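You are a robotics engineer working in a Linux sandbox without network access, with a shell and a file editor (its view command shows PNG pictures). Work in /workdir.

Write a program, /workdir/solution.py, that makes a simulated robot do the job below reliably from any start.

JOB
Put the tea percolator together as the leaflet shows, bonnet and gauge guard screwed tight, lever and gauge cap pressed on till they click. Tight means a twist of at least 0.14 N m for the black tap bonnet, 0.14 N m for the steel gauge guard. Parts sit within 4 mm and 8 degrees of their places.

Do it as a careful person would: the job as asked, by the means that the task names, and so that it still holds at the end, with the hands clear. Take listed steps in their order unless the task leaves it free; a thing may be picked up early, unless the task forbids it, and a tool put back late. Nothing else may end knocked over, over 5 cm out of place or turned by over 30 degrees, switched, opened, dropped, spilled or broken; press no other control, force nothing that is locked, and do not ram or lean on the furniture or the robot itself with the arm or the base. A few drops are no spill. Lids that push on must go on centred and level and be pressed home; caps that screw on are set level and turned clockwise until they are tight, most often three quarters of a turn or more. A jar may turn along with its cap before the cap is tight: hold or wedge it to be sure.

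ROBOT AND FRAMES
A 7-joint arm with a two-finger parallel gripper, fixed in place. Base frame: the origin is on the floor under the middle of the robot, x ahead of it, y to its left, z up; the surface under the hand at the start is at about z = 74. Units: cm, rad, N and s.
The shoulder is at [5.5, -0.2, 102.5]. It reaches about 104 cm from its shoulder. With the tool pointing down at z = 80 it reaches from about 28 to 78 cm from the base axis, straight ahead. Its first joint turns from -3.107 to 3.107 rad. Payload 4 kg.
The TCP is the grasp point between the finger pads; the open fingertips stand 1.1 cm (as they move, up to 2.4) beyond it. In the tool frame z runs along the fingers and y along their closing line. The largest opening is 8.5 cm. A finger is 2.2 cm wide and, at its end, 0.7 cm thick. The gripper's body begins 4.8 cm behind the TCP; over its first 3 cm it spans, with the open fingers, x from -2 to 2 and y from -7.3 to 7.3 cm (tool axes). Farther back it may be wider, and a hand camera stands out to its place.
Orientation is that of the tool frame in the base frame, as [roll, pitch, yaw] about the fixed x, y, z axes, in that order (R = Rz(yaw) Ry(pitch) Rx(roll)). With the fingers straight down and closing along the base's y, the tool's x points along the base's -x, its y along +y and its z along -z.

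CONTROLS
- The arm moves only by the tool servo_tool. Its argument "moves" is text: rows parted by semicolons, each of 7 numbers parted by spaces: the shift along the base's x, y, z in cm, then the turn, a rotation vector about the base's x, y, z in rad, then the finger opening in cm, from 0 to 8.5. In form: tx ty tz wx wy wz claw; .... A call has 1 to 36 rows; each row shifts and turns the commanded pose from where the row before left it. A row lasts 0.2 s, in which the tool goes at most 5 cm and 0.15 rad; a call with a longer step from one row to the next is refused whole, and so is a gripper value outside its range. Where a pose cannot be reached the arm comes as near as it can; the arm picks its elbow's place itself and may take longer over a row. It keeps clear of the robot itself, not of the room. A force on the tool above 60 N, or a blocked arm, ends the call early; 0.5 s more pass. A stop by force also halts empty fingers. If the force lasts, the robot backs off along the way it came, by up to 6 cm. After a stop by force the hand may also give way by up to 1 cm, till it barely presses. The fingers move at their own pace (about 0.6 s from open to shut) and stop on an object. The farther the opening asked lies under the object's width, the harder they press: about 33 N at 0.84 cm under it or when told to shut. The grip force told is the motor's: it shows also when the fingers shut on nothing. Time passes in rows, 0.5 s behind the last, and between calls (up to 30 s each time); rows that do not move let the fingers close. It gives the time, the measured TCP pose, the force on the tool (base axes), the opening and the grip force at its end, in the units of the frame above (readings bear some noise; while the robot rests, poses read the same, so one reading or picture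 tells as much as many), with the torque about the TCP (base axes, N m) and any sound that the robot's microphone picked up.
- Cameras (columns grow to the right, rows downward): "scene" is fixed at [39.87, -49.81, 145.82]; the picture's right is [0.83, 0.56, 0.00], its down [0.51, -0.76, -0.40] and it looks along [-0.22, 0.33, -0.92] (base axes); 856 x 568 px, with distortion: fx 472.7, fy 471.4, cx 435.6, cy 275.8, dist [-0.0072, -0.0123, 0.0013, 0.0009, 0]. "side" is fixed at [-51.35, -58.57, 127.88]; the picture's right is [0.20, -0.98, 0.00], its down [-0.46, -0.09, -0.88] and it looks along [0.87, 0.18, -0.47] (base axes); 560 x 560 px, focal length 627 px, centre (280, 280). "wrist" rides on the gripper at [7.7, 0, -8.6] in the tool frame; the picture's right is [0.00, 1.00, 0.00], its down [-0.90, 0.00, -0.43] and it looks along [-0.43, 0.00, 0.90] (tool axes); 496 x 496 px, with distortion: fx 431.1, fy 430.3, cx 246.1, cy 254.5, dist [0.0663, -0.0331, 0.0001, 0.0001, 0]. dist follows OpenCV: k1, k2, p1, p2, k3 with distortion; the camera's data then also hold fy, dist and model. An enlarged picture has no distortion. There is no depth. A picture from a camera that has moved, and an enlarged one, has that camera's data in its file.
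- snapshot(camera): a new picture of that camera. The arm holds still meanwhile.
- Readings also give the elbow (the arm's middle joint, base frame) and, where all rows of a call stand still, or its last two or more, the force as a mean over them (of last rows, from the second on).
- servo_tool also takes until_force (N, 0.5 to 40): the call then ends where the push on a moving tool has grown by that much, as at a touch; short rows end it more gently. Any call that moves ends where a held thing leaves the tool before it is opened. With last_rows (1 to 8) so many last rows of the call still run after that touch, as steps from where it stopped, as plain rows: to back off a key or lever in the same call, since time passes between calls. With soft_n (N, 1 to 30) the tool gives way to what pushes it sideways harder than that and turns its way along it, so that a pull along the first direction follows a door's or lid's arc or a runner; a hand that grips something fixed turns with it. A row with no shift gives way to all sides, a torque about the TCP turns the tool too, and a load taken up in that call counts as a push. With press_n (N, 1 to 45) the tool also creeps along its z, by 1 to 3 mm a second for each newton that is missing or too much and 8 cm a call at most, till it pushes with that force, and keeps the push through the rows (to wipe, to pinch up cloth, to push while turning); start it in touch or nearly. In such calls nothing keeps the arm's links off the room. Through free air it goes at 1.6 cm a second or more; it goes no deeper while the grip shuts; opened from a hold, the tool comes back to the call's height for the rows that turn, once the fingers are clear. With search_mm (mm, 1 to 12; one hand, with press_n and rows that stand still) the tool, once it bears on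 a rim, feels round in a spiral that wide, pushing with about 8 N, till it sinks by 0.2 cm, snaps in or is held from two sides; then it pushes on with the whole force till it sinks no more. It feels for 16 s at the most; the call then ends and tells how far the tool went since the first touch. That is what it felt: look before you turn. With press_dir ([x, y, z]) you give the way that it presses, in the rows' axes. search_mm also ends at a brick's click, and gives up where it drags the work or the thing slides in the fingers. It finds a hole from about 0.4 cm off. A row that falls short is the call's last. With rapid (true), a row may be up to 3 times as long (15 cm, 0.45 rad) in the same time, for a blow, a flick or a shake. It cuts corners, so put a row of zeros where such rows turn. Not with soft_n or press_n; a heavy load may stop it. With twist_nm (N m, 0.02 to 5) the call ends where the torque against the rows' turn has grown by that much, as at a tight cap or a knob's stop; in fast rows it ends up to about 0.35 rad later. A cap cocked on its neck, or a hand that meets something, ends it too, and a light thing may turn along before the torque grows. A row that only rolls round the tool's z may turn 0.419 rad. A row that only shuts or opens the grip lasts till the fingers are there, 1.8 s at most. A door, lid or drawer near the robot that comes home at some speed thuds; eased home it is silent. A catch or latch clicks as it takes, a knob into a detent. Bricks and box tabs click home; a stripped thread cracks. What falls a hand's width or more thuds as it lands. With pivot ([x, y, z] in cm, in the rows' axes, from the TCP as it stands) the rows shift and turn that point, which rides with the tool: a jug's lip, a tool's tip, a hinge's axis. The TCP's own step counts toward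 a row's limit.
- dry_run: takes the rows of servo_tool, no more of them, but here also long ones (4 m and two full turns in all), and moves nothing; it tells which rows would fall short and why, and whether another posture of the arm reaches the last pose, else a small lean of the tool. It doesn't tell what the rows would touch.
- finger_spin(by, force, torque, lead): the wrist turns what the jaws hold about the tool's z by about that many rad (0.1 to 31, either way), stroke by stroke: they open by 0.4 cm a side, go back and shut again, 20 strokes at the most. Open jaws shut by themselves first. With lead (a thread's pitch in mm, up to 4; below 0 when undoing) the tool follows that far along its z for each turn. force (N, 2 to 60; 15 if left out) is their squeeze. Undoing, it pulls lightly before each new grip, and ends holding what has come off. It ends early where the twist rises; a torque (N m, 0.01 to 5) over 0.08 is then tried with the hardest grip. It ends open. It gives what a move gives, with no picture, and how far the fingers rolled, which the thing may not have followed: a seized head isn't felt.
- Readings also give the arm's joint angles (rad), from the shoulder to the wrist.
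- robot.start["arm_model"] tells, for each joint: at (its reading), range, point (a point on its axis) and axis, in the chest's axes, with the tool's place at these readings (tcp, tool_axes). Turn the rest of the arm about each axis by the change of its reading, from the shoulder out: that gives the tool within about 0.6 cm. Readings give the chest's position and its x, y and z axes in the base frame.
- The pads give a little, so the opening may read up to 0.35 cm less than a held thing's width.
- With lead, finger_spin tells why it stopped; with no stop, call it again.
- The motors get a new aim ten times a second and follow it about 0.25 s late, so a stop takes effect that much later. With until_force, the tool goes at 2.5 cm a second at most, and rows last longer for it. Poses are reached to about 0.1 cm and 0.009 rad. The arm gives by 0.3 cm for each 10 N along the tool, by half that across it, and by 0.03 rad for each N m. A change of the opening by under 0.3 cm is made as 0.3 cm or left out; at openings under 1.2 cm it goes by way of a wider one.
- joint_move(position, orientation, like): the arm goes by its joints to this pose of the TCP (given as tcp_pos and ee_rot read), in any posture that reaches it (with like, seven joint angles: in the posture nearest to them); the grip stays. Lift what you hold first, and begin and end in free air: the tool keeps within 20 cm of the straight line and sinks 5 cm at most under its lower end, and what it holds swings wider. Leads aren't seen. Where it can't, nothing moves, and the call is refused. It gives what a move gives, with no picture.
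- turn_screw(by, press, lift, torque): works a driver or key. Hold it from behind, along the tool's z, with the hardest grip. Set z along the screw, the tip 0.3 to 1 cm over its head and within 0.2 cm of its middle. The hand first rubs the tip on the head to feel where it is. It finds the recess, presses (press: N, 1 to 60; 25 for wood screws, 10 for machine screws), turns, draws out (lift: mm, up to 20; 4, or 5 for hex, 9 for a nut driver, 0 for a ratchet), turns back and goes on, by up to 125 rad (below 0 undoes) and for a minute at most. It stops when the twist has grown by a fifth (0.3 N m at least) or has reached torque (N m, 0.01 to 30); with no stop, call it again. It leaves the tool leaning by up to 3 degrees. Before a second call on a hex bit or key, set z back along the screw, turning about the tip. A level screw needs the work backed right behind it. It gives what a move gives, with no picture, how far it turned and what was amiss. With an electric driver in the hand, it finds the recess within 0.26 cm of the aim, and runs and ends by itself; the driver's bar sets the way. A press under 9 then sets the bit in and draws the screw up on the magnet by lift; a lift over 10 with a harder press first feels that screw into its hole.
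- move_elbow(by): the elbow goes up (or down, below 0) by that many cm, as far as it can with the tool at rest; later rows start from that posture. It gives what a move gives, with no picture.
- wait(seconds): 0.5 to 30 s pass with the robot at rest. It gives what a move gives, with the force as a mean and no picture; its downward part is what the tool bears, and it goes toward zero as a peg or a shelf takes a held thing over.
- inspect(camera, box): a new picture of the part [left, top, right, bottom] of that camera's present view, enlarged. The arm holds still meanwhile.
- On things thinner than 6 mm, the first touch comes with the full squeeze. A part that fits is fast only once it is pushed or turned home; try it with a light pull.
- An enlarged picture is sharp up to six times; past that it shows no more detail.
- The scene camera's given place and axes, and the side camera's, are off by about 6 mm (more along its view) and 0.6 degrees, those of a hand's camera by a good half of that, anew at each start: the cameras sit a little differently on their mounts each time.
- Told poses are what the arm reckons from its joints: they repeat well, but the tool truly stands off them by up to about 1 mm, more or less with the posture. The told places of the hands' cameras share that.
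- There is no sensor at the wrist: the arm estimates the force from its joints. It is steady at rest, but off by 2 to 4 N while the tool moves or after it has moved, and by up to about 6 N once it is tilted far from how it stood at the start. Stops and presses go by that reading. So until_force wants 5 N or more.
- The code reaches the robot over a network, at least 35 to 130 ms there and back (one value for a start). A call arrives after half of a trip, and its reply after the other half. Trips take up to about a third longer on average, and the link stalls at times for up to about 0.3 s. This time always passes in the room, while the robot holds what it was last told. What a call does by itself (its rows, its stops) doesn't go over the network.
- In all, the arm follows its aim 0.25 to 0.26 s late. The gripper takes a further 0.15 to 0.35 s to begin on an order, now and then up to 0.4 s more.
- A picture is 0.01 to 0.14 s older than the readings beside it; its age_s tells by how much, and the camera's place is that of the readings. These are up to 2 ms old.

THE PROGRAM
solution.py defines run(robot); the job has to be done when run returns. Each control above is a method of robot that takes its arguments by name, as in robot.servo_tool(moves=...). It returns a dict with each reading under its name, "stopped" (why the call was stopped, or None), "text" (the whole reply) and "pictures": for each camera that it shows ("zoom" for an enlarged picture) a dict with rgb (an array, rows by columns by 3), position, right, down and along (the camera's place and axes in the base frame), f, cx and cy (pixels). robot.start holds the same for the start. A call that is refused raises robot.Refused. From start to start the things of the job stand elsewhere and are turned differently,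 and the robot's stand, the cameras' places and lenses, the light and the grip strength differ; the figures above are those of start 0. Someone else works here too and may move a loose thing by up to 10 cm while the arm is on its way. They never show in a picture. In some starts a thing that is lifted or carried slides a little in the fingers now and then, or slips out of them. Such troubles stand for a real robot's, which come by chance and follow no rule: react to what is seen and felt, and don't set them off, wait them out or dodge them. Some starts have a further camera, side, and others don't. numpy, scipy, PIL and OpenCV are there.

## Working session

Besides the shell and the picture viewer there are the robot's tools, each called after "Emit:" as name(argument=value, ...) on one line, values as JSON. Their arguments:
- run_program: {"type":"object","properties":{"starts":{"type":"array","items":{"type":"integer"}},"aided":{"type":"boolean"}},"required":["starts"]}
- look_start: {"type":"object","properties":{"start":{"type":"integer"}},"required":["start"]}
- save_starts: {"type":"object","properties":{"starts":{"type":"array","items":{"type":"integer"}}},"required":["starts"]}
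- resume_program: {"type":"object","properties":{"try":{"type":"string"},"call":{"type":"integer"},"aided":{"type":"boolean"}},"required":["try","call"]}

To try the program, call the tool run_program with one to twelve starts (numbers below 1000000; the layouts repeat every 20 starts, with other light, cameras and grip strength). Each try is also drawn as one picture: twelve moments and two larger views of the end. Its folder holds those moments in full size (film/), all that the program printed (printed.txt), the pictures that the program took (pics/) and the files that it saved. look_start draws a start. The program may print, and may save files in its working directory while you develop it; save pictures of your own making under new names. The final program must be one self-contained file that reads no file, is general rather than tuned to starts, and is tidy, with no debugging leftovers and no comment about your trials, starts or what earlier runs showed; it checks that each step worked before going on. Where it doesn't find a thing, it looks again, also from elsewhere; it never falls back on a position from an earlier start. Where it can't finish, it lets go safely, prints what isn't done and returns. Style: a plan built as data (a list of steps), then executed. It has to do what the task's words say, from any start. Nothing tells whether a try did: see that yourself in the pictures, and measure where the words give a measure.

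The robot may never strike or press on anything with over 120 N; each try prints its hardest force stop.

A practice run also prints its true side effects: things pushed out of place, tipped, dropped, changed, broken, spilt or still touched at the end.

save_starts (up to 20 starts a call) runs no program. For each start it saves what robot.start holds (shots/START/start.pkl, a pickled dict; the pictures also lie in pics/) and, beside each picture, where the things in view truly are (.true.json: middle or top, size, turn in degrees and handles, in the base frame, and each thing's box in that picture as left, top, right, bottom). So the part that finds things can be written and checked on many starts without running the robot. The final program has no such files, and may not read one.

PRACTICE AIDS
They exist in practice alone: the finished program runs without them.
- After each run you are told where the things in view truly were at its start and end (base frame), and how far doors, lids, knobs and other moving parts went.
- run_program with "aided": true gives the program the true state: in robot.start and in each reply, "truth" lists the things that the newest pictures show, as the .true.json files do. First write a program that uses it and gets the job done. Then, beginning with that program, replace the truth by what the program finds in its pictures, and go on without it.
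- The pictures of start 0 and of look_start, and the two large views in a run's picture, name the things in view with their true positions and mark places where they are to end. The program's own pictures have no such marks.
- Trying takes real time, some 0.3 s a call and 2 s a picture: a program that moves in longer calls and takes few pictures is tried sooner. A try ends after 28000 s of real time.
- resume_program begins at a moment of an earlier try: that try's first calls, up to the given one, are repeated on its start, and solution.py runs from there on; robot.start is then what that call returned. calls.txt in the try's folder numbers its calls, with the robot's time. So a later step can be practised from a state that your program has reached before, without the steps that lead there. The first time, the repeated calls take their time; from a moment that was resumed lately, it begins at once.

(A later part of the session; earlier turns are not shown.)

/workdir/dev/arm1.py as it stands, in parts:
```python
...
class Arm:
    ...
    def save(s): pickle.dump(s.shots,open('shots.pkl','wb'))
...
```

View /workdir/runs/053_start249/film.png

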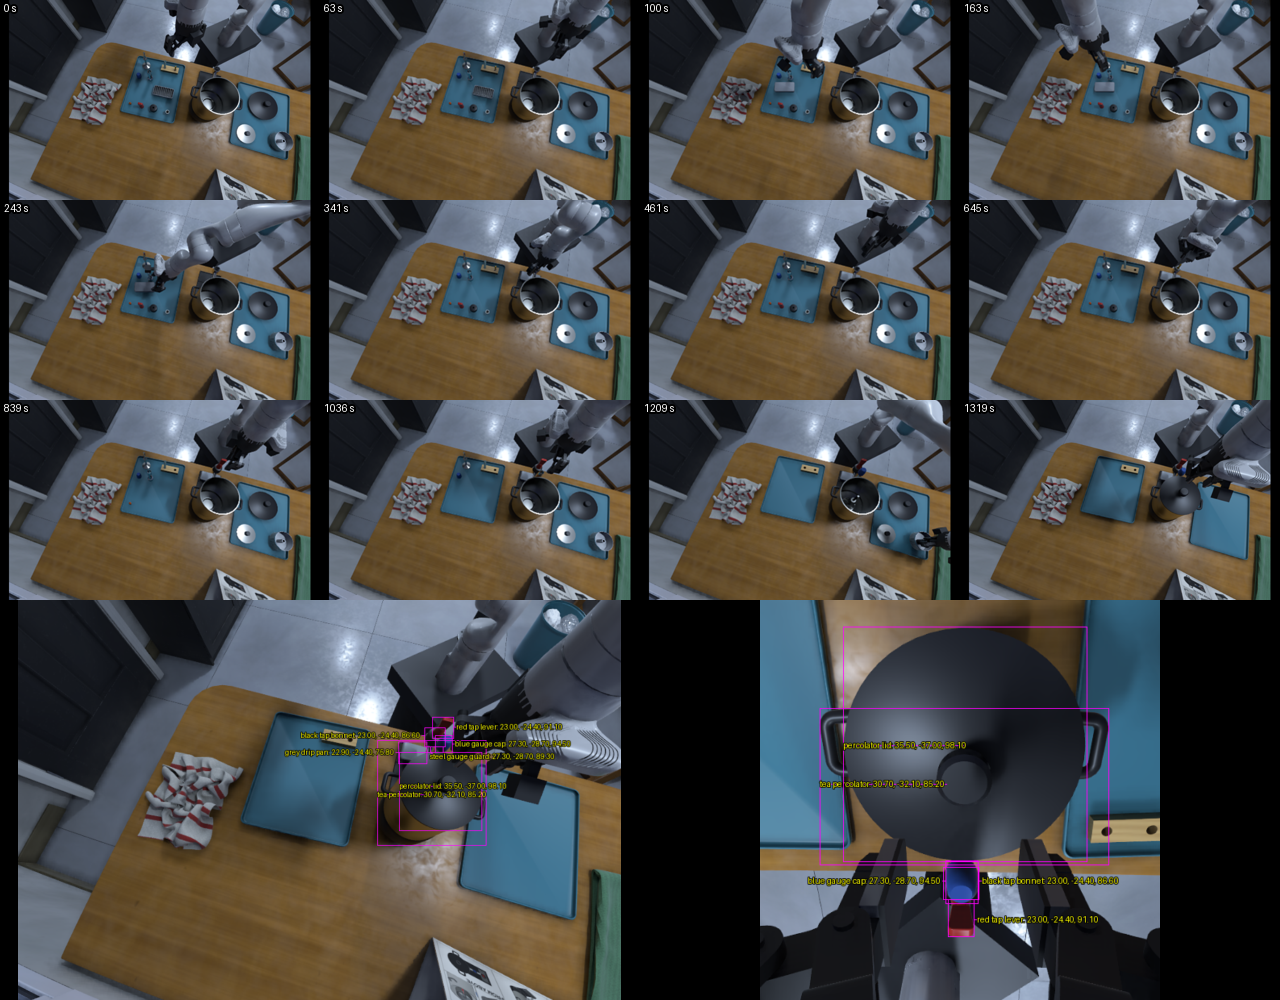

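```bash
cd /workdir; cat src/b_shapes.py
```

```text
@dataclass
class Shape:
    """A turned part, as (radius, height) from its foot up, with further rings and edges on it."""
    profile: list
    rings: list = ()
    edges: np.ndarray = field(default_factory=lambda: np.zeros((0, 6)))
    tint: tuple = (.31, .36)        # the shares of red and of blue in its colour
    round: bool = True
    reversible: bool = False

    @property
    def height(self):
        return max(self.profile[-1][1], self.edges[:, 2].max(initial=0))

    @property
    def radius(self):
        return max(max(r for r, _ in self.profile), np.hypot(*self.edges[:, :2].T).max(initial=0))

    @property
    def reach(self):
        return np.hypot(self.radius, self.height / 2)

    @property
    def squat(self):
        """Whether it is too wide to fall over."""
        return self.radius > self.height

    def radius_at(self, height):
        r, z = np.array(self.profile).T
        return np.interp(height, z + 1e-4 * np.arange(len(z)), r, 0, 0)

    def holds(self, points):
        return np.hypot(points[..., 0], points[..., 1]) < self.radius_at(points[..., 2]) - .012

    def all_edges(self, eye):
        edges = [circle(r, z) for r, z in [*self.profile, *self.rings]] + [self.edges]
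        for (r0, z0), (r1, z1) in zip(self.profile, self.profile[1:]):
            if z1 - z0 > .5:
                cosine = (r0 + (eye[2] - z0) * (r1 - r0) / (z1 - z0)) / (np.hypot(*eye[:2]) + 1e-6)
                for side in (1, -1) if abs(cosine) < .98 else ():
                    a = heading(eye) + side * np.arccos(cosine)
                    out = np.array([np.cos(a), np.sin(a), 0])
                    edges.append(line(r0 * out + z0 * UP, r1 * out + z1 * UP, int(min(24, 4 + 5 * (z1 - z0)))))
        return np.vstack(edges)

    def outline(self, eye):
        """The edges that show from `eye`, in the shape's own frame."""
        edges = self.all_edges(eye)
        return edges[~self.holds(sight_lines(edges[:, :3], eye)).any(1)]

    def skin(self):
        rings = [circle(r0 + t * (r1 - r0), z0 + t * (z1 - z0), int(12 + 8 * max(r0, r1)))
                 for (r0, z0), (r1, z1) in zip(self.profile, self.profile[1:])
                 for t in np.linspace(0, 1, 2 + int(np.hypot(r1 - r0, z1 - z0)))]
        return np.vstack(rings + [self.edges])[:, :3]

    def rests(self):
        """The turns in which it may come to rest, each with the height of its middle."""
        def height(R):
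            return R[2, 2] * self.height / 2 - (self.skin() @ R[2]).min()

        lying = [min((turn((0, tilt, 0)) @ turn(roll * UP) for tilt in np.radians(range(88, 102))), key=height)
                 for roll in np.arange(1 if self.round else 4) * np.pi / 4]
        turns = [np.eye(3)] if self.squat else [np.eye(3), turn((0, np.pi, 0)), *lying]
        return [(R, height(R)) for R in turns]


class Lever(Shape):
    """A cone with a flat blade on it, whose faces look along x."""

    def holds(self, points):
        x, y, z = np.abs(points[..., 0]), np.abs(points[..., 1]), points[..., 2]
        return super().holds(points) | ((x < .4) & (y < .85 + .1 * (z - 2.7)) & (z > 2.7) & (z < 6.1))


class Pan(Shape):
    """A flat box with slats across it, long along y."""

    def holds(self, points):
        return (np.abs(points - UP) < (2.7, 5.4, .95)).all(-1)

    def outline(self, eye):
        return self.edges


def blade():
    sides = [line((x, .9 * s, 2.8), (x, 1.25 * s, 5.8), 12) for x in (-.47, .47) for s in (1, -1)]
    return np.vstack(sides + [rectangle(.47, .95, 6.2, 10)])


def pan_rim(x, y, r):
    corner = placed(circle(r, 2, 28)[:7], (x - r, y - r, 0))
    quarter = np.vstack([corner, line((x, 0, 2), (x, y - r, 2), 7), line((0, y, 2), (x - r, y, 2), 6)])
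    return np.vstack([quarter * (a, b, 1, a, b, 1) for a in (1, -1) for b in (1, -1)])


SHAPES = {
    'drip pan': Pan([(0, 0), (0, 2)], edges=np.vstack([pan_rim(2.79, 5.49, .8), pan_rim(2.52, 5.22, .55)]),
                    round=False),
    'valve cup': Shape([(.8, 0), (.97, .3), (.97, 3)], [(.79, 3)]),
    'plunger': Shape([(.6, 0), (.6, 2), (.4, 2), (.4, 5.45), (.3, 5.6)], tint=(.44, .19)),
    'bonnet': Shape([(2, 0), (2, 2.16), (1.86, 2.53)], [(.47, 2.75), (1.66, 0)]),
    'lever': Lever([(1.2, 0), (.93, 2.7)], edges=blade(), tint=(.6, .2), round=False),
    'seal': Shape([(.52, 0), (.6, .11), (.61, 1.46), (.5, 1.6)], [(.29, 1.6)], tint=(.54, .16), reversible=True),
    'guard': Shape([(1.5, 0), (1.49, 1.56), (1.05, 1.89), (1.03, 8.94), (.97, 9)], [(.84, 9)], tint=(.27, .4)),
    'tube': Shape([(.6, 0), (.6, 8.5), (.52, 8.6)], [(.39, 8.6)], tint=(.28, .37), reversible=True),
    'cap': Shape([(1.4, 0), (1.41, 1.24), (1.15, 2.8), (.9, 3.1)], [(1.07, 0)], tint=(.16, .57)),
    'stem': Shape([(2.4, 0), (2.4, .44), (.5, 1.37), (.5, 7.3), (1.1, 7.3), (1.1, 7.5), (.5, 7.5), (.5, 12.58),
                   (.38, 12.8)]),
    'basket': Shape([(4.52, .3), (4.52, 4)], [(4.41, 4), (.9, 4), (.56, 4)]),
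    'cover': Shape([(4.7, .4), (4.7, .55), (1.08, .6), (1.08, 2.4), (.9, 2.6)]),
    'lid': Shape([(7.8, 1.16), (1.56, 2.85), (1.6, 4.57), (1.31, 4.9)]),
}
# Plunger and tube stand in a block: its top, and how far apart its holes are.
BLOCK, HOLES = np.vstack([rectangle(5.1, y, 1.8, 16) for y in (.6, 1.8)]), 6.

# The body's frame stands on the table under the pot's axis, its x along the pipe toward the tap.
POT, GAUGE, TAP = 0., 11.65, 17.75
RIM = 22.5


@dataclass
class Thing:
    shape: Shape
    p: np.ndarray
    R: np.ndarray = field(default_factory=lambda: np.eye(3))

    def local(self, points):
        return (points - self.p) @ self.R

    def skin(self):
        return self.shape.skin() @ self.R.T + self.p

    @property
    def middle(self):
        return self.p + self.R[:, 2] * self.shape.height / 2

    @property
    def bottom(self):
        return self.skin()[:, 2].min()

    @property
    def tilt(self):
        return np.arccos(np.clip(self.R[2, 2], -1, 1))

    def moved(self, shift=0., spin=(0, 0, 0)):
        """The thing shifted, and turned about its middle."""
        R = turn(spin) @ self.R
        return Thing(self.shape, self.middle + shift - R[:, 2] * self.shape.height / 2, R)

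    def tipped_to(self, tilt):
        level = np.cross(UP, self.R[:, 2])
        return self.moved(spin=level / (np.linalg.norm(level) + 1e-9) * (tilt - self.tilt))

    def reversals(self):
        """The poses that look much like this one: end for end and, unless it is round, rolled."""
        rolls = [self.moved(spin=roll * self.R[:, 2]) for roll in np.arange(1 if self.shape.round else 4) * np.pi / 4]
        axis = UP if abs(self.R[2, 2]) < .5 else self.R[:, 0]
        return [] if self.shape.squat else rolls + [thing.moved(spin=np.pi * axis) for thing in rolls]


class Body(Shape):
    """The pot with its handles, its pipe and the plate under it."""

    def holds(self, points):
        x, y, z = points[..., 0], points[..., 1], points[..., 2]
        r = np.hypot(x, y)
        return (((r < 7.55) & ((r > 7.1) | (z < 7.9)) & (z < RIM - .2))
                | ((np.hypot(x - TAP, y) < 1.6) & (z > 8.5) & (z < 12.1))
                | ((np.hypot(y, z - 9.8) < .7) & (x > 7.5) & (x < TAP)))

    def skin(self):
        posts = [Shape([(r, low), (r, high)]).skin() + (x, 0, 0)
                 for x, r, low, high in ((POT, 7.7, 0, RIM), (TAP, 1.7, 7, 12.2), (GAUGE, 1, 8, 11.85))]
        handles = [rectangle(2.6, 10.95, z, 24)[:, :3] for z in (17.5, 19.5)]
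        return np.vstack(posts + handles + [self.edges[:, :3]])


def body_edges():
    plate = [line((8, y, .6), (21.2, y, .6), 24) for y in (-6.1, 6.1)] + [line((21.35, -6, .6), (21.35, 6, .6), 24)]
    pipe = [line((GAUGE + 1.1, y, 9.8), (TAP - 1.8, y, 9.8), 10) for y in (-.8, .8)]
    sockets = [placed(circle(r, z, 24), (x, 0, 0))
               for x, r, z in ((TAP, 1.6, 12.2), (TAP, 1.19, 12.2), (GAUGE, 1, 11.85))]
    return np.vstack(plate + pipe + sockets)


BODY = Body([(7.67, RIM - .15)], [(3.3, 8.9), (2.89, 8.9)], body_edges())


def fingertip(width):
    """How far the fingertips stand beyond the TCP."""
    return 2.4 - 5.83 + np.sqrt(5.83 ** 2 - (width / 2 - .55) ** 2)


def hand_boxes(width):
    """The hand as boxes (low corner, high corner) in the tool frame."""
    g, tip, elbow = width / 2, fingertip(width), min(6.1 + .2 * width, 7.4)
    finger = [((-1.1, g, tip - 3.75), (1.1, g + .68, tip)),
              ((-.75, g, tip - 3.75), (.75, g + 1.35, tip - .65)),
              ((-1.35, g, tip - 5.6), (1.35, g + 3, tip - 3.9)),
              ((-.6, g, tip - 7.5), (.6, (g + 3.6 + elbow) / 2, tip - 5.3)),
              ((-.6, g, -9.3), (.6, elbow, tip - 7.3)),
              ((-2, g, -10.3), (2, max(g + 1.4, 3), tip - 6.1))]
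    other = [((x0, -y1, z0), (x1, -y0, z1)) for (x0, y0, z0), (x1, y1, z1) in finger]
    rest = [((-2, -4.4, -10.3), (2, 4.4, -4.8)), ((-3.75, -3.75, -35), (3.75, 3.75, -10.3)),
            ((-5.45, -1.7, -12.1), (-3.2, 1.7, -8.45)), ((6.4, -2.2, -11.7), (9.6, 2.2, -8.5)),
            ((3.7, -1.5, -12.8), (7, 1.5, -10.3)), ((0, -4.5, -16.6), (7.5, 4.5, -14)),
            ((-5.5, -5.5, -38), (5.5, 5.5, -24))]
    return np.array(finger + other + rest)


def room(points, p, R, width):
    """The least distance between the hand and the points."""
    boxes, local = hand_boxes(width), ((points - p) @ R)[:, None]
    outside = np.maximum(boxes[:, 0] - local, local - boxes[:, 1])
    return (np.linalg.norm(np.maximum(outside, 0), axis=2) + np.minimum(outside.max(2), 0)).min(initial=9)


def hand_depths(R, width):
    """How far below the TCP each of the hand's boxes reaches."""
    return -(hand_boxes(width) * R[2]).min(1).sum(1)


def pad_edges(width):
    gap, root = width / 2 + .017, fingertip(width) - 3.72
    edges = []
    for s in (1, -1):
        edges += [line((x, s * y, root + start), (x, s * y, root + 3), 16)
                  for x, y, start in ((1.1, gap + .154, .1), (1.1, gap + .661, .1), (-1.1, gap, .9))]
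        edges += [line((1.1, s * (gap + y), z), (1.1, s * (gap + .61), z), 8)
                  for y, z in ((.05, root + 3.409), (.2, root))]
    return np.vstack(edges)
```

```bash
cd /workdir/runs; for d in */; do if grep -q DROPPED $d/printed.txt 2>/dev/null; then if ! grep -q -E "e_hook|def hook|INDUCE|induced" $d/solution.py; then echo "$d $(grep DROPPED $d/printed.txt | cut -c1-60 | tr '\n' ';')"; fi; fi; done; cat ../src/e_hook.py ../src/e_drop.py
```

```text
027_start42/ DROPPED basket [ 71.7 -19.7  96. ] [] stopped in row 4: the ;
027_start45/ DROPPED drip pan [ 44.3 -27.5  77.7] []  # 54;
038_start84/ DROPPED cover [ 58.7 -33.2 102.3] ['heard: thud'] # 492;
045_start124/ DROPPED seal [ 30.4 -39.   93.4] ['heard: snap'] # 248;DROPPED seal [ 17.2 -80.1  79.5] ['heard: snap'] # 297;
045_start214/ DROPPED basket [ 52.    4.8 104.3] ['heard: thud'] # 424;
047_start202/ DROPPED drip pan [ 32.5 -30.7  81. ] [] # 107;
048_start214/ DROPPED drip pan [31.8  3.2 81. ] [] # 160;
050_start222/ DROPPED lid [ 56.6 -14.2  96.8] [] # 520;DROPPED lid [ 56.5 -14.4  96.8] [] # 553;
051_start238/ DROPPED guard [ 34.7 -11.   89.2] ['heard: thud'] # 483;
051_start239/ DROPPED stem [ 29.9 -27.   90.5] ['heard: snap'] # 444;
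053_start242/ DROPPED drip pan [ 22.3 -61.2  80.4] [] # 56;DROPPED basket [ 71.6 -19.8  96. ] [] # 470;
053_start249/ DROPPED drip pan [ 15.2 -54.6 105. ] [] # 55;


_run = run
def run(robot):
    rng = np.random.default_rng(int(abs(robot.start['tcp_pos'][0] * 1000 + robot.start['pictures']['scene']['rgb'][::50, ::50].sum())))
    names = [s.part for s in PLAN]
    todo = {n: (rng.choice([0, 0, 0, 2]), rng.uniform(0, 1)) for n in rng.choice(names, 2, replace=False, p=np.array([1, 2, 2, 2, 2, 2, 2, 2, 2, 2, 1, 1, .5]) / 21.5)}
    class P:
        start = robot.start; Refused = robot.Refused
        def __getattr__(self, name): return getattr(robot, name)
        def servo_tool(self, moves, **k):
            rows = [[float(x) for x in r.split()] for r in moves.split(';')]
            if LOG.held in todo and not k and len(rows) > 2:
                n, f = todo[LOG.held]
                if n == 2 or n == 1 and abs(rows[0][2]) > 1:
                    todo[LOG.held] = (n - 1 if n == 2 else 0, f)
                    if n == 2: todo[LOG.held] = (0, f)
                else:
                    del todo[LOG.held]
                    i = int(f * (len(rows) - 2)); w = self.last['width']; o = rows[0][6]
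                    rows = rows[:i] + [r[:6] + [min(w + 1, 8.5)] for r in rows[i:i + 3]] + [[0] * 6 + [min(w + 1, 8.5)]] * 2 + [[0] * 6 + [o]] * 3
                    r = dict(robot.servo_tool(moves='; '.join(' '.join('%.4f' % x for x in r) for r in rows)))
                    r['stopped'] = 'the held thing left the tool'
                    print('INDUCED', LOG.held, np.round(r['tcp_pos']), '#', LOG.n)
                    return r
            P.last = robot.servo_tool(moves=moves, **k)
            return P.last
    _run(P())


def run(robot):
    robot = LOG.wrap(robot)
    job = Job(robot); arm = job.arm
    arm.calibrate(); job.find_body(); job.measure(PLAN[0]); job.survey()
    job.check_neighbours = lambda: None
    job.missing = lambda: []
    rng = np.random.default_rng(int(abs(robot.start['tcp_pos'][0] * 1000 + job.body.p[0] * 1000)))
    out = []
    for step in PLAN:
        try:
            end = job.body.p + job.body.R @ ((TAP, GAUGE, POT)[(PLAN.index(step) > 4) + (PLAN.index(step) > 8)], 0, 0)
            goal = job.take(step, end)
            f = rng.uniform(.2, 1.5)
            p0 = arm.p.copy(); top = arm.within_reach(np.r_[p0[:2], job.cruise()], arm.R)
            p = p0 + min(f, 1) * (top - p0)
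            arm.move(p)
            if f > 1:
                q = p + (f - 1) * np.r_[(end - p)[:2], 0]; n = int(np.linalg.norm(q - p) / 4) + 1
                arm.send([[*(q - p) / n, 0, 0, 0, arm.opening]] * max(n - 2, 1) + [[*(q - p) / n, 0, 0, 0, step.width + 1]] * 2)
            at = job.foot(); job.held = None
            arm.move(opening=min(step.width + 2, 8.5), rest=12)
            job.look_down(at, 44); arm.panorama(); robot.snapshot(camera='scene')
            t = LOG.true(step.part)
            print(step.part[-6:], 'f %.1f h %.0f' % (f, at[2] - 74), 'went', np.round(np.array(t['centre'][:2]) - at[:2]), 'z %.1f' % (t['centre'][2] - 74), 'tilt', t['tilt'], 'age', LOG.n - t['n'], arm.heard); arm.heard.clear()
        except Trouble as why:
            print(step.part, why); job.held = None; arm.move(opening=min(step.width + 2, 8.5), rest=3)
```

```bash
cd /workdir; cat src/c2_search.py; cat src/c_vision.py
```

```text
class Area:
    """A square of the table, as a grid, with the pictures that show it."""

    def __init__(self, shots, centre, half, step):
        self.shots, self.step, self.levels = shots, step, {}
        n = int(half / step / 2) * 4
        ticks = (np.arange(n) - (n - 1) / 2) * step
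        self.grid = np.dstack([*np.meshgrid(ticks + centre[0], ticks + centre[1]), np.zeros((n, n))]).astype(np.float32)
        self.coarse = cv2.resize(self.grid, (n // 4, n // 4), interpolation=cv2.INTER_AREA)

    def level(self, z):
        """The direction of the edges, as a doubled angle, if they all lay at height z."""
        if z not in self.levels:
            total, count = 0, 0
            for shot in self.shots:
                uv = cv2.resize(shot.pixels(self.coarse + z * UP), self.grid.shape[1::-1])
                (a, b), seen = cv2.split(doubled(*slopes(tones(shot.sample(uv)), .8))), shot.inside(uv)
                total, count = total + np.stack([a, b]) * seen / (np.hypot(a, b) + 9), count + seen
            self.levels[z] = (total / np.maximum(count, 1) ** .7).astype(np.float32)
        return self.levels[z]

    def agreement(self, edges):
        """How well the level edges lie on edges of the pictures, for each place of the grid."""
        n, total = int(np.abs(edges[:, :2]).max() / self.step) + 2, 0
        for z in np.unique(edges[:, 2]):
            part = edges[edges[:, 2] == z]
            u, v = np.round(part[:, :2] / self.step).astype(int).T + n
            angle = 2 * np.arctan2(part[:, 4], part[:, 3])
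            for layer, weights in zip(self.level(round(z, 2)), (-np.cos(angle), -np.sin(angle))):
                kernel = np.zeros((2 * n + 1, 2 * n + 1), np.float32)
                np.add.at(kernel, (v, u), weights / len(edges))
                total = total + cv2.filter2D(layer, -1, kernel, borderType=cv2.BORDER_CONSTANT)
        return total

    def candidates(self, edges, z, count, yaws=(0.,)):
        """The likeliest places and turns for a thing with these level edges that stands at height z."""
        peaks, peak_yaws, found = -np.inf, 0., []
        for yaw in yaws:
            scores = self.agreement(placed(edges, z * UP, turn(yaw * UP)))
            peaks, peak_yaws = np.maximum(scores, peaks), np.where(scores > peaks, yaw, peak_yaws)
        self.levels.clear()
        for _ in range(count):
            v, u = np.unravel_index(peaks.argmax(), peaks.shape)
            found.append((self.grid[v, u] + z * UP, peak_yaws[v, u], float(peaks[v, u])))
            cv2.circle(peaks, (int(u), int(v)), int(1.2 / self.step), -1, -1)
        return found

    def find(self, shape, z, others, allowed=lambda p: True):
        """The likeliest pose, with its score, of an upright shape that stands at height z clear of the other things."""
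        edges, guesses, found = shape.outline(40 * UP), [], [(0., None)]
        yaws = (0.,) if shape.round else np.arange(0, np.pi, .35 / shape.radius)
        for p, yaw, score in self.candidates(edges[edges[:, 5] == 0], z, 40, yaws):
            thing = Thing(shape, p, turn(yaw * UP))
            spine = p + np.outer((.5, 1, 2, 4), UP)
            if allowed(p) and not any(other.shape.holds(other.local(spine)).any() for other in others):
                guesses.append((score * colour_match(thing, self.shots, others), thing))
        for _, guess in ranked(guesses)[:4]:
            thing, share = find_near(self.shots, guess, .15, others, .3, 1e-4 if shape.round else .1)
            score = share * colour_match(thing, self.shots, others)
            found.append((score, Thing(shape, np.r_[thing.p[:2], z], thing.R)))
        LOG.found = found  #DEV
        return best(found)


def find_anyhow(shape, shots, centre, half, others):
    """Scored poses, the likeliest first, of a shape that rests in any way at about the centre's height."""
    guesses, found = [], []

    def look_again(thing, views, span, rise):
        thing, share = find_free(views, thing, span, rise, others)
        found.append((share * colour_match(thing, shots, others) * is_new(thing, shots, others), thing))

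    for shot in shots:
        area = Area([shot], centre, half, max(1.6 / shot.per_cm(centre), .04))
        for R, height in shape.rests():
            edges = placed(shape.outline(40 * R[2]), -R[:, 2] * shape.height / 2, R)
            edges = edges[np.abs(edges[:, 5]) < .5]
            edges[:, 2] = np.round(edges[:, 2] * 2) / 2
            yaws = (0.,) if shape.round and abs(R[2, 2]) > .5 else np.arange(0, 2 * np.pi, min(.3 / shape.reach, .2))
            for p, yaw, score in area.candidates(edges, centre[2] + height, int(half) + 1, yaws):
                thing = Thing(shape, p - R[:, 2] * shape.height / 2, R).moved(spin=yaw * UP)
                if score > .2 and is_new(thing, [shot], others):
                    guesses.append((score * colour_match(thing, [shot], others), shot, thing))
    for _, shot, guess in ranked(guesses)[:10]:
        ray, views = shot.eye - guess.middle, [shot] + [other for other in shots if other is not shot]
        look_again(guess.moved(ray / ray[2] * .8), views, .4, 1.6)
    for guess in best(found)[1].reversals() if found else ():
        look_again(guess, shots, .5, .5)
    return ranked(found)

FINE = 64       # steps per unit in which a picture's slopes are kept


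def tones(rgb):
    return np.sqrt(rgb.astype(np.float32) + 8) * 20


def slopes(image, blur):
    smooth = cv2.GaussianBlur(image, (0, 0), blur)
    return cv2.Sobel(smooth, cv2.CV_32F, 1, 0) / 8, cv2.Sobel(smooth, cv2.CV_32F, 0, 1) / 8


def doubled(gx, gy):
    """The slopes of all colours as one vector at twice their angle, so that their sign does not matter."""
    return np.dstack([(gx * gx - gy * gy).sum(2), 2 * (gx * gy).sum(2)])


class Shot:
    """A picture with its camera."""

    def __init__(self, picture, eye=None, axes=None):
        self.rgb = picture['rgb'].astype(np.uint8)
        if eye is None:
            eye = np.array(picture['position'], float)
            axes = Rotation.from_matrix(np.array([picture[k] for k in ('right', 'down', 'along')]).T).as_matrix()
        self.eye, self.axes = eye, axes
        self.focal = np.array([picture['f'], picture.get('fy', picture['f'])])
        self.centre = np.array([picture['cx'], picture['cy']])
        self.dist = np.array(picture.get('dist', np.zeros(5)), float)
        self.hand = None        # the tool's pose and opening, if the hand camera took it
        self.earlier = None     # an earlier shot from the same point, if there is one

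    @cached_property
    def slopes(self):
        return [np.round(slope * FINE).astype(np.int16) for slope in slopes(tones(self.rgb), 1.)]

    def pixels(self, points):
        local = (np.asarray(points) - self.eye) @ self.axes
        xy = local[..., :2] / np.maximum(local[..., 2:], 1e-3)
        if self.dist.any():
            k1, k2, p1, p2, k3 = self.dist
            x, y = xy[..., 0], xy[..., 1]
            r2 = np.minimum(x * x + y * y, 1.5)
            gain = 1 + r2 * (k1 + r2 * (k2 + r2 * k3))
            xy = np.stack([x * gain + 2 * p1 * x * y + p2 * (r2 + 2 * x * x),
                           y * gain + p1 * (r2 + 2 * y * y) + 2 * p2 * x * y], -1)
        return xy * self.focal + self.centre

    def per_cm(self, point):
        return self.focal[0] / ((point - self.eye) @ self.axes[:, 2])

    def inside(self, uv, margin=3):
        return ((uv > margin) & (uv < np.array(self.rgb.shape[1::-1]) - 1 - margin)).all(-1)

    def sample(self, uv, image=None):
        uv = uv.astype(np.float32)
        return cv2.remap(self.rgb if image is None else image, uv[..., 0], uv[..., 1], cv2.INTER_LINEAR,
                         borderMode=cv2.BORDER_REPLICATE)

    def colours(self, points):
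        return self.sample(self.pixels(points)[None])[0]

    def normals(self, outline):
        uv = self.pixels(outline[:, :3])
        tangent = self.pixels(outline[:, :3] + .01 * outline[:, 3:]) - uv
        return uv, tangent[:, ::-1] * (1, -1) / (np.linalg.norm(tangent, axis=1, keepdims=True) + 1e-9)

    def match(self, outline, reach):
        """For each outline point the nearest clear edge across it: place, normal and weight."""
        uv, normal = self.normals(outline)
        steps = np.arange(-reach, reach + .01, .25)
        at = uv[:, None] + steps[:, None] * normal[:, None]
        gx, gy = (self.sample(at, slope) / FINE for slope in self.slopes)
        strength = np.linalg.norm(gx * normal[:, :1, None] + gy * normal[:, 1:, None], axis=2)
        peak = np.zeros(strength.shape, bool)
        peak[:, 1:-1] = (strength[:, 1:-1] >= strength[:, :-2]) & (strength[:, 1:-1] > strength[:, 2:])
        pick = np.arange(len(uv)), (peak * strength / (strength + 4) * np.exp(-.5 * (steps / reach) ** 2)).argmax(1)
        weight = strength[pick] ** 2 / ((gx[pick] ** 2 + gy[pick] ** 2).sum(1) + 4)
        return at[pick], normal, weight * (peak[pick] & self.inside(uv))

    def agreement(self, outline, offsets, step):
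        """How well the outline lies on edges when it is shifted by each of the offsets, which are `step` cm apart."""
        uv, (x, y) = self.pixels(outline[:, :3] + offsets[::7, None]), self.normals(outline)[1].T
        blur = .4 * step * self.per_cm(outline[:, :3].mean(0))
        size = np.array(self.rgb.shape[1::-1])
        low = np.clip(uv.min((0, 1)) - 20, 0, size - 8).astype(int)
        high = np.clip(uv.max((0, 1)) + 20, low + 8, size).astype(int)
        gx, gy = (slope[low[1]:high[1], low[0]:high[0]] / np.float32(FINE) for slope in self.slopes)
        edges = cv2.GaussianBlur(doubled(gx, gy), (0, 0), blur)
        edges /= np.linalg.norm(edges, axis=2, keepdims=True) + 4 / (1 + blur)
        scores = []
        for part in np.array_split(offsets, len(offsets) // 1000 + 1):
            uv = self.pixels(outline[:, :3] + part[:, None])
            along = (self.sample(uv - low, edges) * np.c_[x * x - y * y, 2 * x * y]).sum(2)
            scores.append((along * self.inside(uv)).mean(1))
        return np.concatenate(scores)

    def unhidden(self, points, others=()):
        """Which points are in the picture and behind neither the fingers nor the other things."""
        way = sight_lines(points, self.eye)
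        free = self.inside(self.pixels(points))
        for thing in others:
            free &= ~thing.shape.holds(thing.local(way)).any(1)
        if self.hand:
            p, R, width = self.hand
            eye, local = (self.eye - p) @ R, (points - p) @ R
            for low, high in hand_boxes(width)[[0, 1, 2, 6, 7, 8]]:
                a, b = (low - local) / (eye - local + 1e-9), (high - local) / (eye - local + 1e-9)
                enter, leave = np.minimum(a, b).max(1), np.maximum(a, b).min(1)
                free &= (enter > leave) | (leave < .01)
        return free


def lattice(axes, spans, steps):
    """A grid of offsets along the axes."""
    ticks = [np.arange(-round(span / step), round(span / step) + 1) * step for span, step in zip(spans, steps)]
    return np.stack(np.meshgrid(*ticks), -1).reshape(-1, len(ticks)) @ np.array(axes)


def fit(shots, outlines, pose, start, spread, reaches=(8, 5, 3, 2)):
    """Lays outlines on the pictures' edges. pose(x, shot) places them; x stays near `start`.

    outlines(x, shot) gives what the shot shows, in the frame that pose places. Returns x and the share that fits.
    """
    start, spread = np.array(start, float), np.array(spread, float)
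    x = start.copy()
    for reach in reaches:
        views = [(shot, outlines(x, shot)) for shot in shots]
        views = [(shot, edges, *shot.match(placed(edges, *pose(x, shot)), reach))
                 for shot, edges in views if len(edges)]
        if not views:
            return x, 0.
        weight = np.concatenate([view[-1] for view in views])

        def misses(y):
            return np.concatenate([((shot.pixels(placed(edges, *pose(y, shot))[:, :3]) - at) * normal).sum(1)
                                   for shot, edges, at, normal, _ in views])

        def costs(d):
            r = np.sqrt(weight) * misses(start + d * spread) * 4 / reach
            return np.r_[np.sign(r) * np.sqrt(np.log1p(r * r)) * reach / 2.8, d]

        x = start + least_squares(costs, (x - start) / spread, max_nfev=12).x * spread
    return x, float(np.mean(weight * (np.abs(misses(x)) < 1.6)))


def seen_edges(thing, shot, others=()):
    edges = thing.shape.outline(thing.local(shot.eye))
    return edges[shot.unhidden(placed(edges, thing.p, thing.R)[:, :3], others)]


def find_near(shots, thing, span, others=(), rise=.01, spin=1e-4):
    """The thing's pose near the one supposed: up to `span` aside, about `rise` up and `spin` turned."""
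    views = [(shot, placed(seen_edges(thing, shot, others), thing.p, thing.R)) for shot in shots]
    views = [(shot, edges) for shot, edges in views if len(edges) >= 8]
    if not views:
        return thing, 0.
    step = max(span / 25, 2.5 / max(shot.per_cm(thing.middle) for shot, _ in views))
    offsets = lattice(np.eye(3)[:2], (span, span), (step, step))
    p = thing.p + offsets[sum(shot.agreement(edges, offsets, step) for shot, edges in views).argmax()]

    def pose(x, _=None):
        return p + x[:3], turn(x[3] * UP) @ thing.R

    x, share = fit(shots, lambda x, shot: seen_edges(Thing(thing.shape, *pose(x)), shot, others), pose,
                   np.zeros(4), (.3, .3, rise, spin), (5, 3, 2))
    return Thing(thing.shape, *pose(x)), share


def find_free(shots, thing, span, rise, others=()):
    """Like find_near, for a thing that the first shot shows about there, at any height near the one supposed.

    A lying thing may be propped up at one end, and the shots may disagree a little about its place.
    """
    ray, level = shots[0].eye - thing.middle, np.cross(UP, thing.R[:, 2])
    step = max(span / 7, 2 / shots[0].per_cm(thing.middle))
    offsets = lattice([(1, 0, 0), (0, 1, 0), ray / np.linalg.norm(ray)], (span, span, rise), (step, step, 3 * step))
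    guesses = []
    for tip in lattice([level], [.36 * (level @ level > .5)], [.12]):
        guess, scores = thing.moved(spin=tip), np.zeros(len(offsets))
        for shot in shots:
            edges = seen_edges(guess, shot, others)
            if len(edges) >= 8:
                scores += shot.agreement(placed(edges, guess.p, guess.R), offsets, 1.5 * step) / len(shots)
        guesses.append((scores.max() * (1 - np.linalg.norm(tip) / 2), guess.moved(offsets[scores.argmax()])))
    guess = best(guesses)[1]

    def pose(x, shot):
        moved = guess.moved(x[:3] + shot.axes[:, :2] @ x[6:].reshape(-1, 2)[shots.index(shot)], guess.R @ x[3:6])
        return moved.p, moved.R

    spread = [.3, .3, .3, .05, .05, 1e-4 if thing.shape.round else .3] + [.03] * 2 * len(shots)
    reaches = [reach for reach in (12, 8, 5, 3, 2) if reach < max(6, shots[0].per_cm(guess.middle) / 4)]
    x, share = fit(shots, lambda x, shot: seen_edges(Thing(thing.shape, *pose(x, shot)), shot, others), pose,
                   np.zeros(len(spread)), spread, reaches)
    return guess.moved(x[:3], guess.R @ x[3:6]), share


def find_held(shot, thing, others):
    """The pose of a thing between the fingers, where it may have slid down and, if it is held off centre, tipped."""
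    p, R, width = shot.hand
    pivot = p + R[:, 2] * (fingertip(width) - .6)
    lopsided = np.linalg.norm((thing.middle - pivot)[:2]) > 1.5

    def pose(x, _=None):
        Q = turn(R[:, 1] * x[3])
        return pivot + Q @ (thing.p - pivot) + R[:, :2] @ x[:2] - x[2] * UP, Q @ thing.R

    def edges(x, _=None):
        return seen_edges(Thing(thing.shape, *pose(x)), shot, others)

    slides, tips = np.arange(-.6, 2.2, .03), np.arange(-.2, .21, .025) if lopsided else np.zeros(1)
    aside = fit([shot], edges, pose, np.zeros(4), (.02, .15, .02, .002), (6,))[0][1]
    outline = edges(np.array([0, 0, .3, 0]))
    if len(outline) < 8:
        return thing, 0.
    scores = np.array([shot.agreement(placed(outline, *pose(np.array([0, aside, 0, tip]))), -np.outer(slides, UP), .05)
                       - .3 * abs(tip) - .02 * np.abs(slides) for tip in tips])
    i, j = np.unravel_index(scores.argmax(), scores.shape)
    spread = .03, .05, .2, .02 if lopsided else 1e-4
    x, share = fit([shot], edges, pose, (0, aside, slides[j], tips[i]), spread, (5, 3, 2))
    return Thing(thing.shape, *pose(x * (1, 0, 1, 1))), share


def colour_match(thing, shots, others=()):
    """From 0 to 1: how well the pictures show the thing's colour at its place."""
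    points = thing.shape.skin()
    points = points[points[:, 2] > .45 * thing.shape.height] * (.75, .75, 1) @ thing.R.T + thing.p
    points = points[::len(points) // 80 + 1]
    colours = np.vstack([shot.colours(points)[shot.unhidden(points, others)] for shot in shots]) + 4.
    if len(colours) < 8:
        return 0.
    tint = np.median(colours / colours.sum(1, keepdims=True), 0)[::2]
    vivid = np.subtract(thing.shape.tint, Shape.tint)
    LOG.tint = tint  #DEV
    miss = min(np.linalg.norm(tint - Shape.tint - gain * vivid) for gain in np.arange(.6, 1.7, .1))
    return float(np.exp(-.5 * (max(miss - .04, 0) / .05) ** 2))


def is_new(thing, shots, others):
    """False if an earlier shot shows the same at the thing's place."""
    points = thing.shape.skin() * (.7, .7, 1) @ thing.R.T + thing.p
    points = points[::len(points) // 120 + 1]
    for shot in shots:
        if shot.earlier:
            now, then = tones(shot.colours(points)), tones(shot.earlier.colours(points))
            changes = np.linalg.norm(now - then, axis=1)[shot.unhidden(points, others)]
            if len(changes) > 8 and np.median(changes) < 21:
                return False
    return True


def find_ring(shots, centre, inner, outer, span):
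    """The middle of a flat ring: edges along both rims, none between them."""
    step = (outer - inner) / 14
    n, m = int((outer + .1) / step), int(span / step)
    y, x = np.mgrid[-n:n + 1, -n:n + 1] * step
    r, angle = np.hypot(x, y), np.arctan2(y, x)
    rims = sum(np.exp(-.5 * ((r - q) / step) ** 2) / q for q in (inner, outer))
    band = 1. * ((r > inner + 2.5 * step) & (r < outer - 2.5 * step))
    kernels = rims * np.cos(2 * angle) / rims.sum(), rims * np.sin(2 * angle) / rims.sum(), -band / band.sum()
    y, x = np.mgrid[-n - m:n + m + 1, -n - m:n + m + 1] * step
    total = 0
    for shot in shots:
        image = shot.sample(shot.pixels(centre + np.stack([x, y, 0 * x], -1))).astype(np.float32)
        a, b = cv2.split(doubled(*slopes(image, .8)))
        size = np.hypot(a, b)
        total += sum(cv2.filter2D(layer / (size + 16), -1, kernel.astype(np.float32))
                     for layer, kernel in zip((a, b, size), kernels))[n:-n, n:-n] / len(shots)
    v, u = np.unravel_index(total.argmax(), total.shape)
    return centre + ((u - m) * step, (v - m) * step, 0)
```

```bash
cd /workdir/runs/053_start249; python3 -c "
from PIL import Image
ims=[Image.open(f) for f in ['o049_drip_pan.jpg','o096_close.jpg','o109_drip_pan.jpg','o227_drip_pan.jpg']]
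print([i.size for i in ims])
W=1500
out=Image.new('RGB',(W,1000))
out.paste(ims[1].resize((1500,int(1500*ims[1].size[1]/ims[1].size[0]))),(0,0))
for k,i in enumerate([ims[0],ims[2],ims[3]]): out.paste(i.resize((500,500)),(500*k,500))
out.save('/tmp/v.png')"
```

```text
[(496, 496), (1488, 496), (496, 496), (496, 496)]
```

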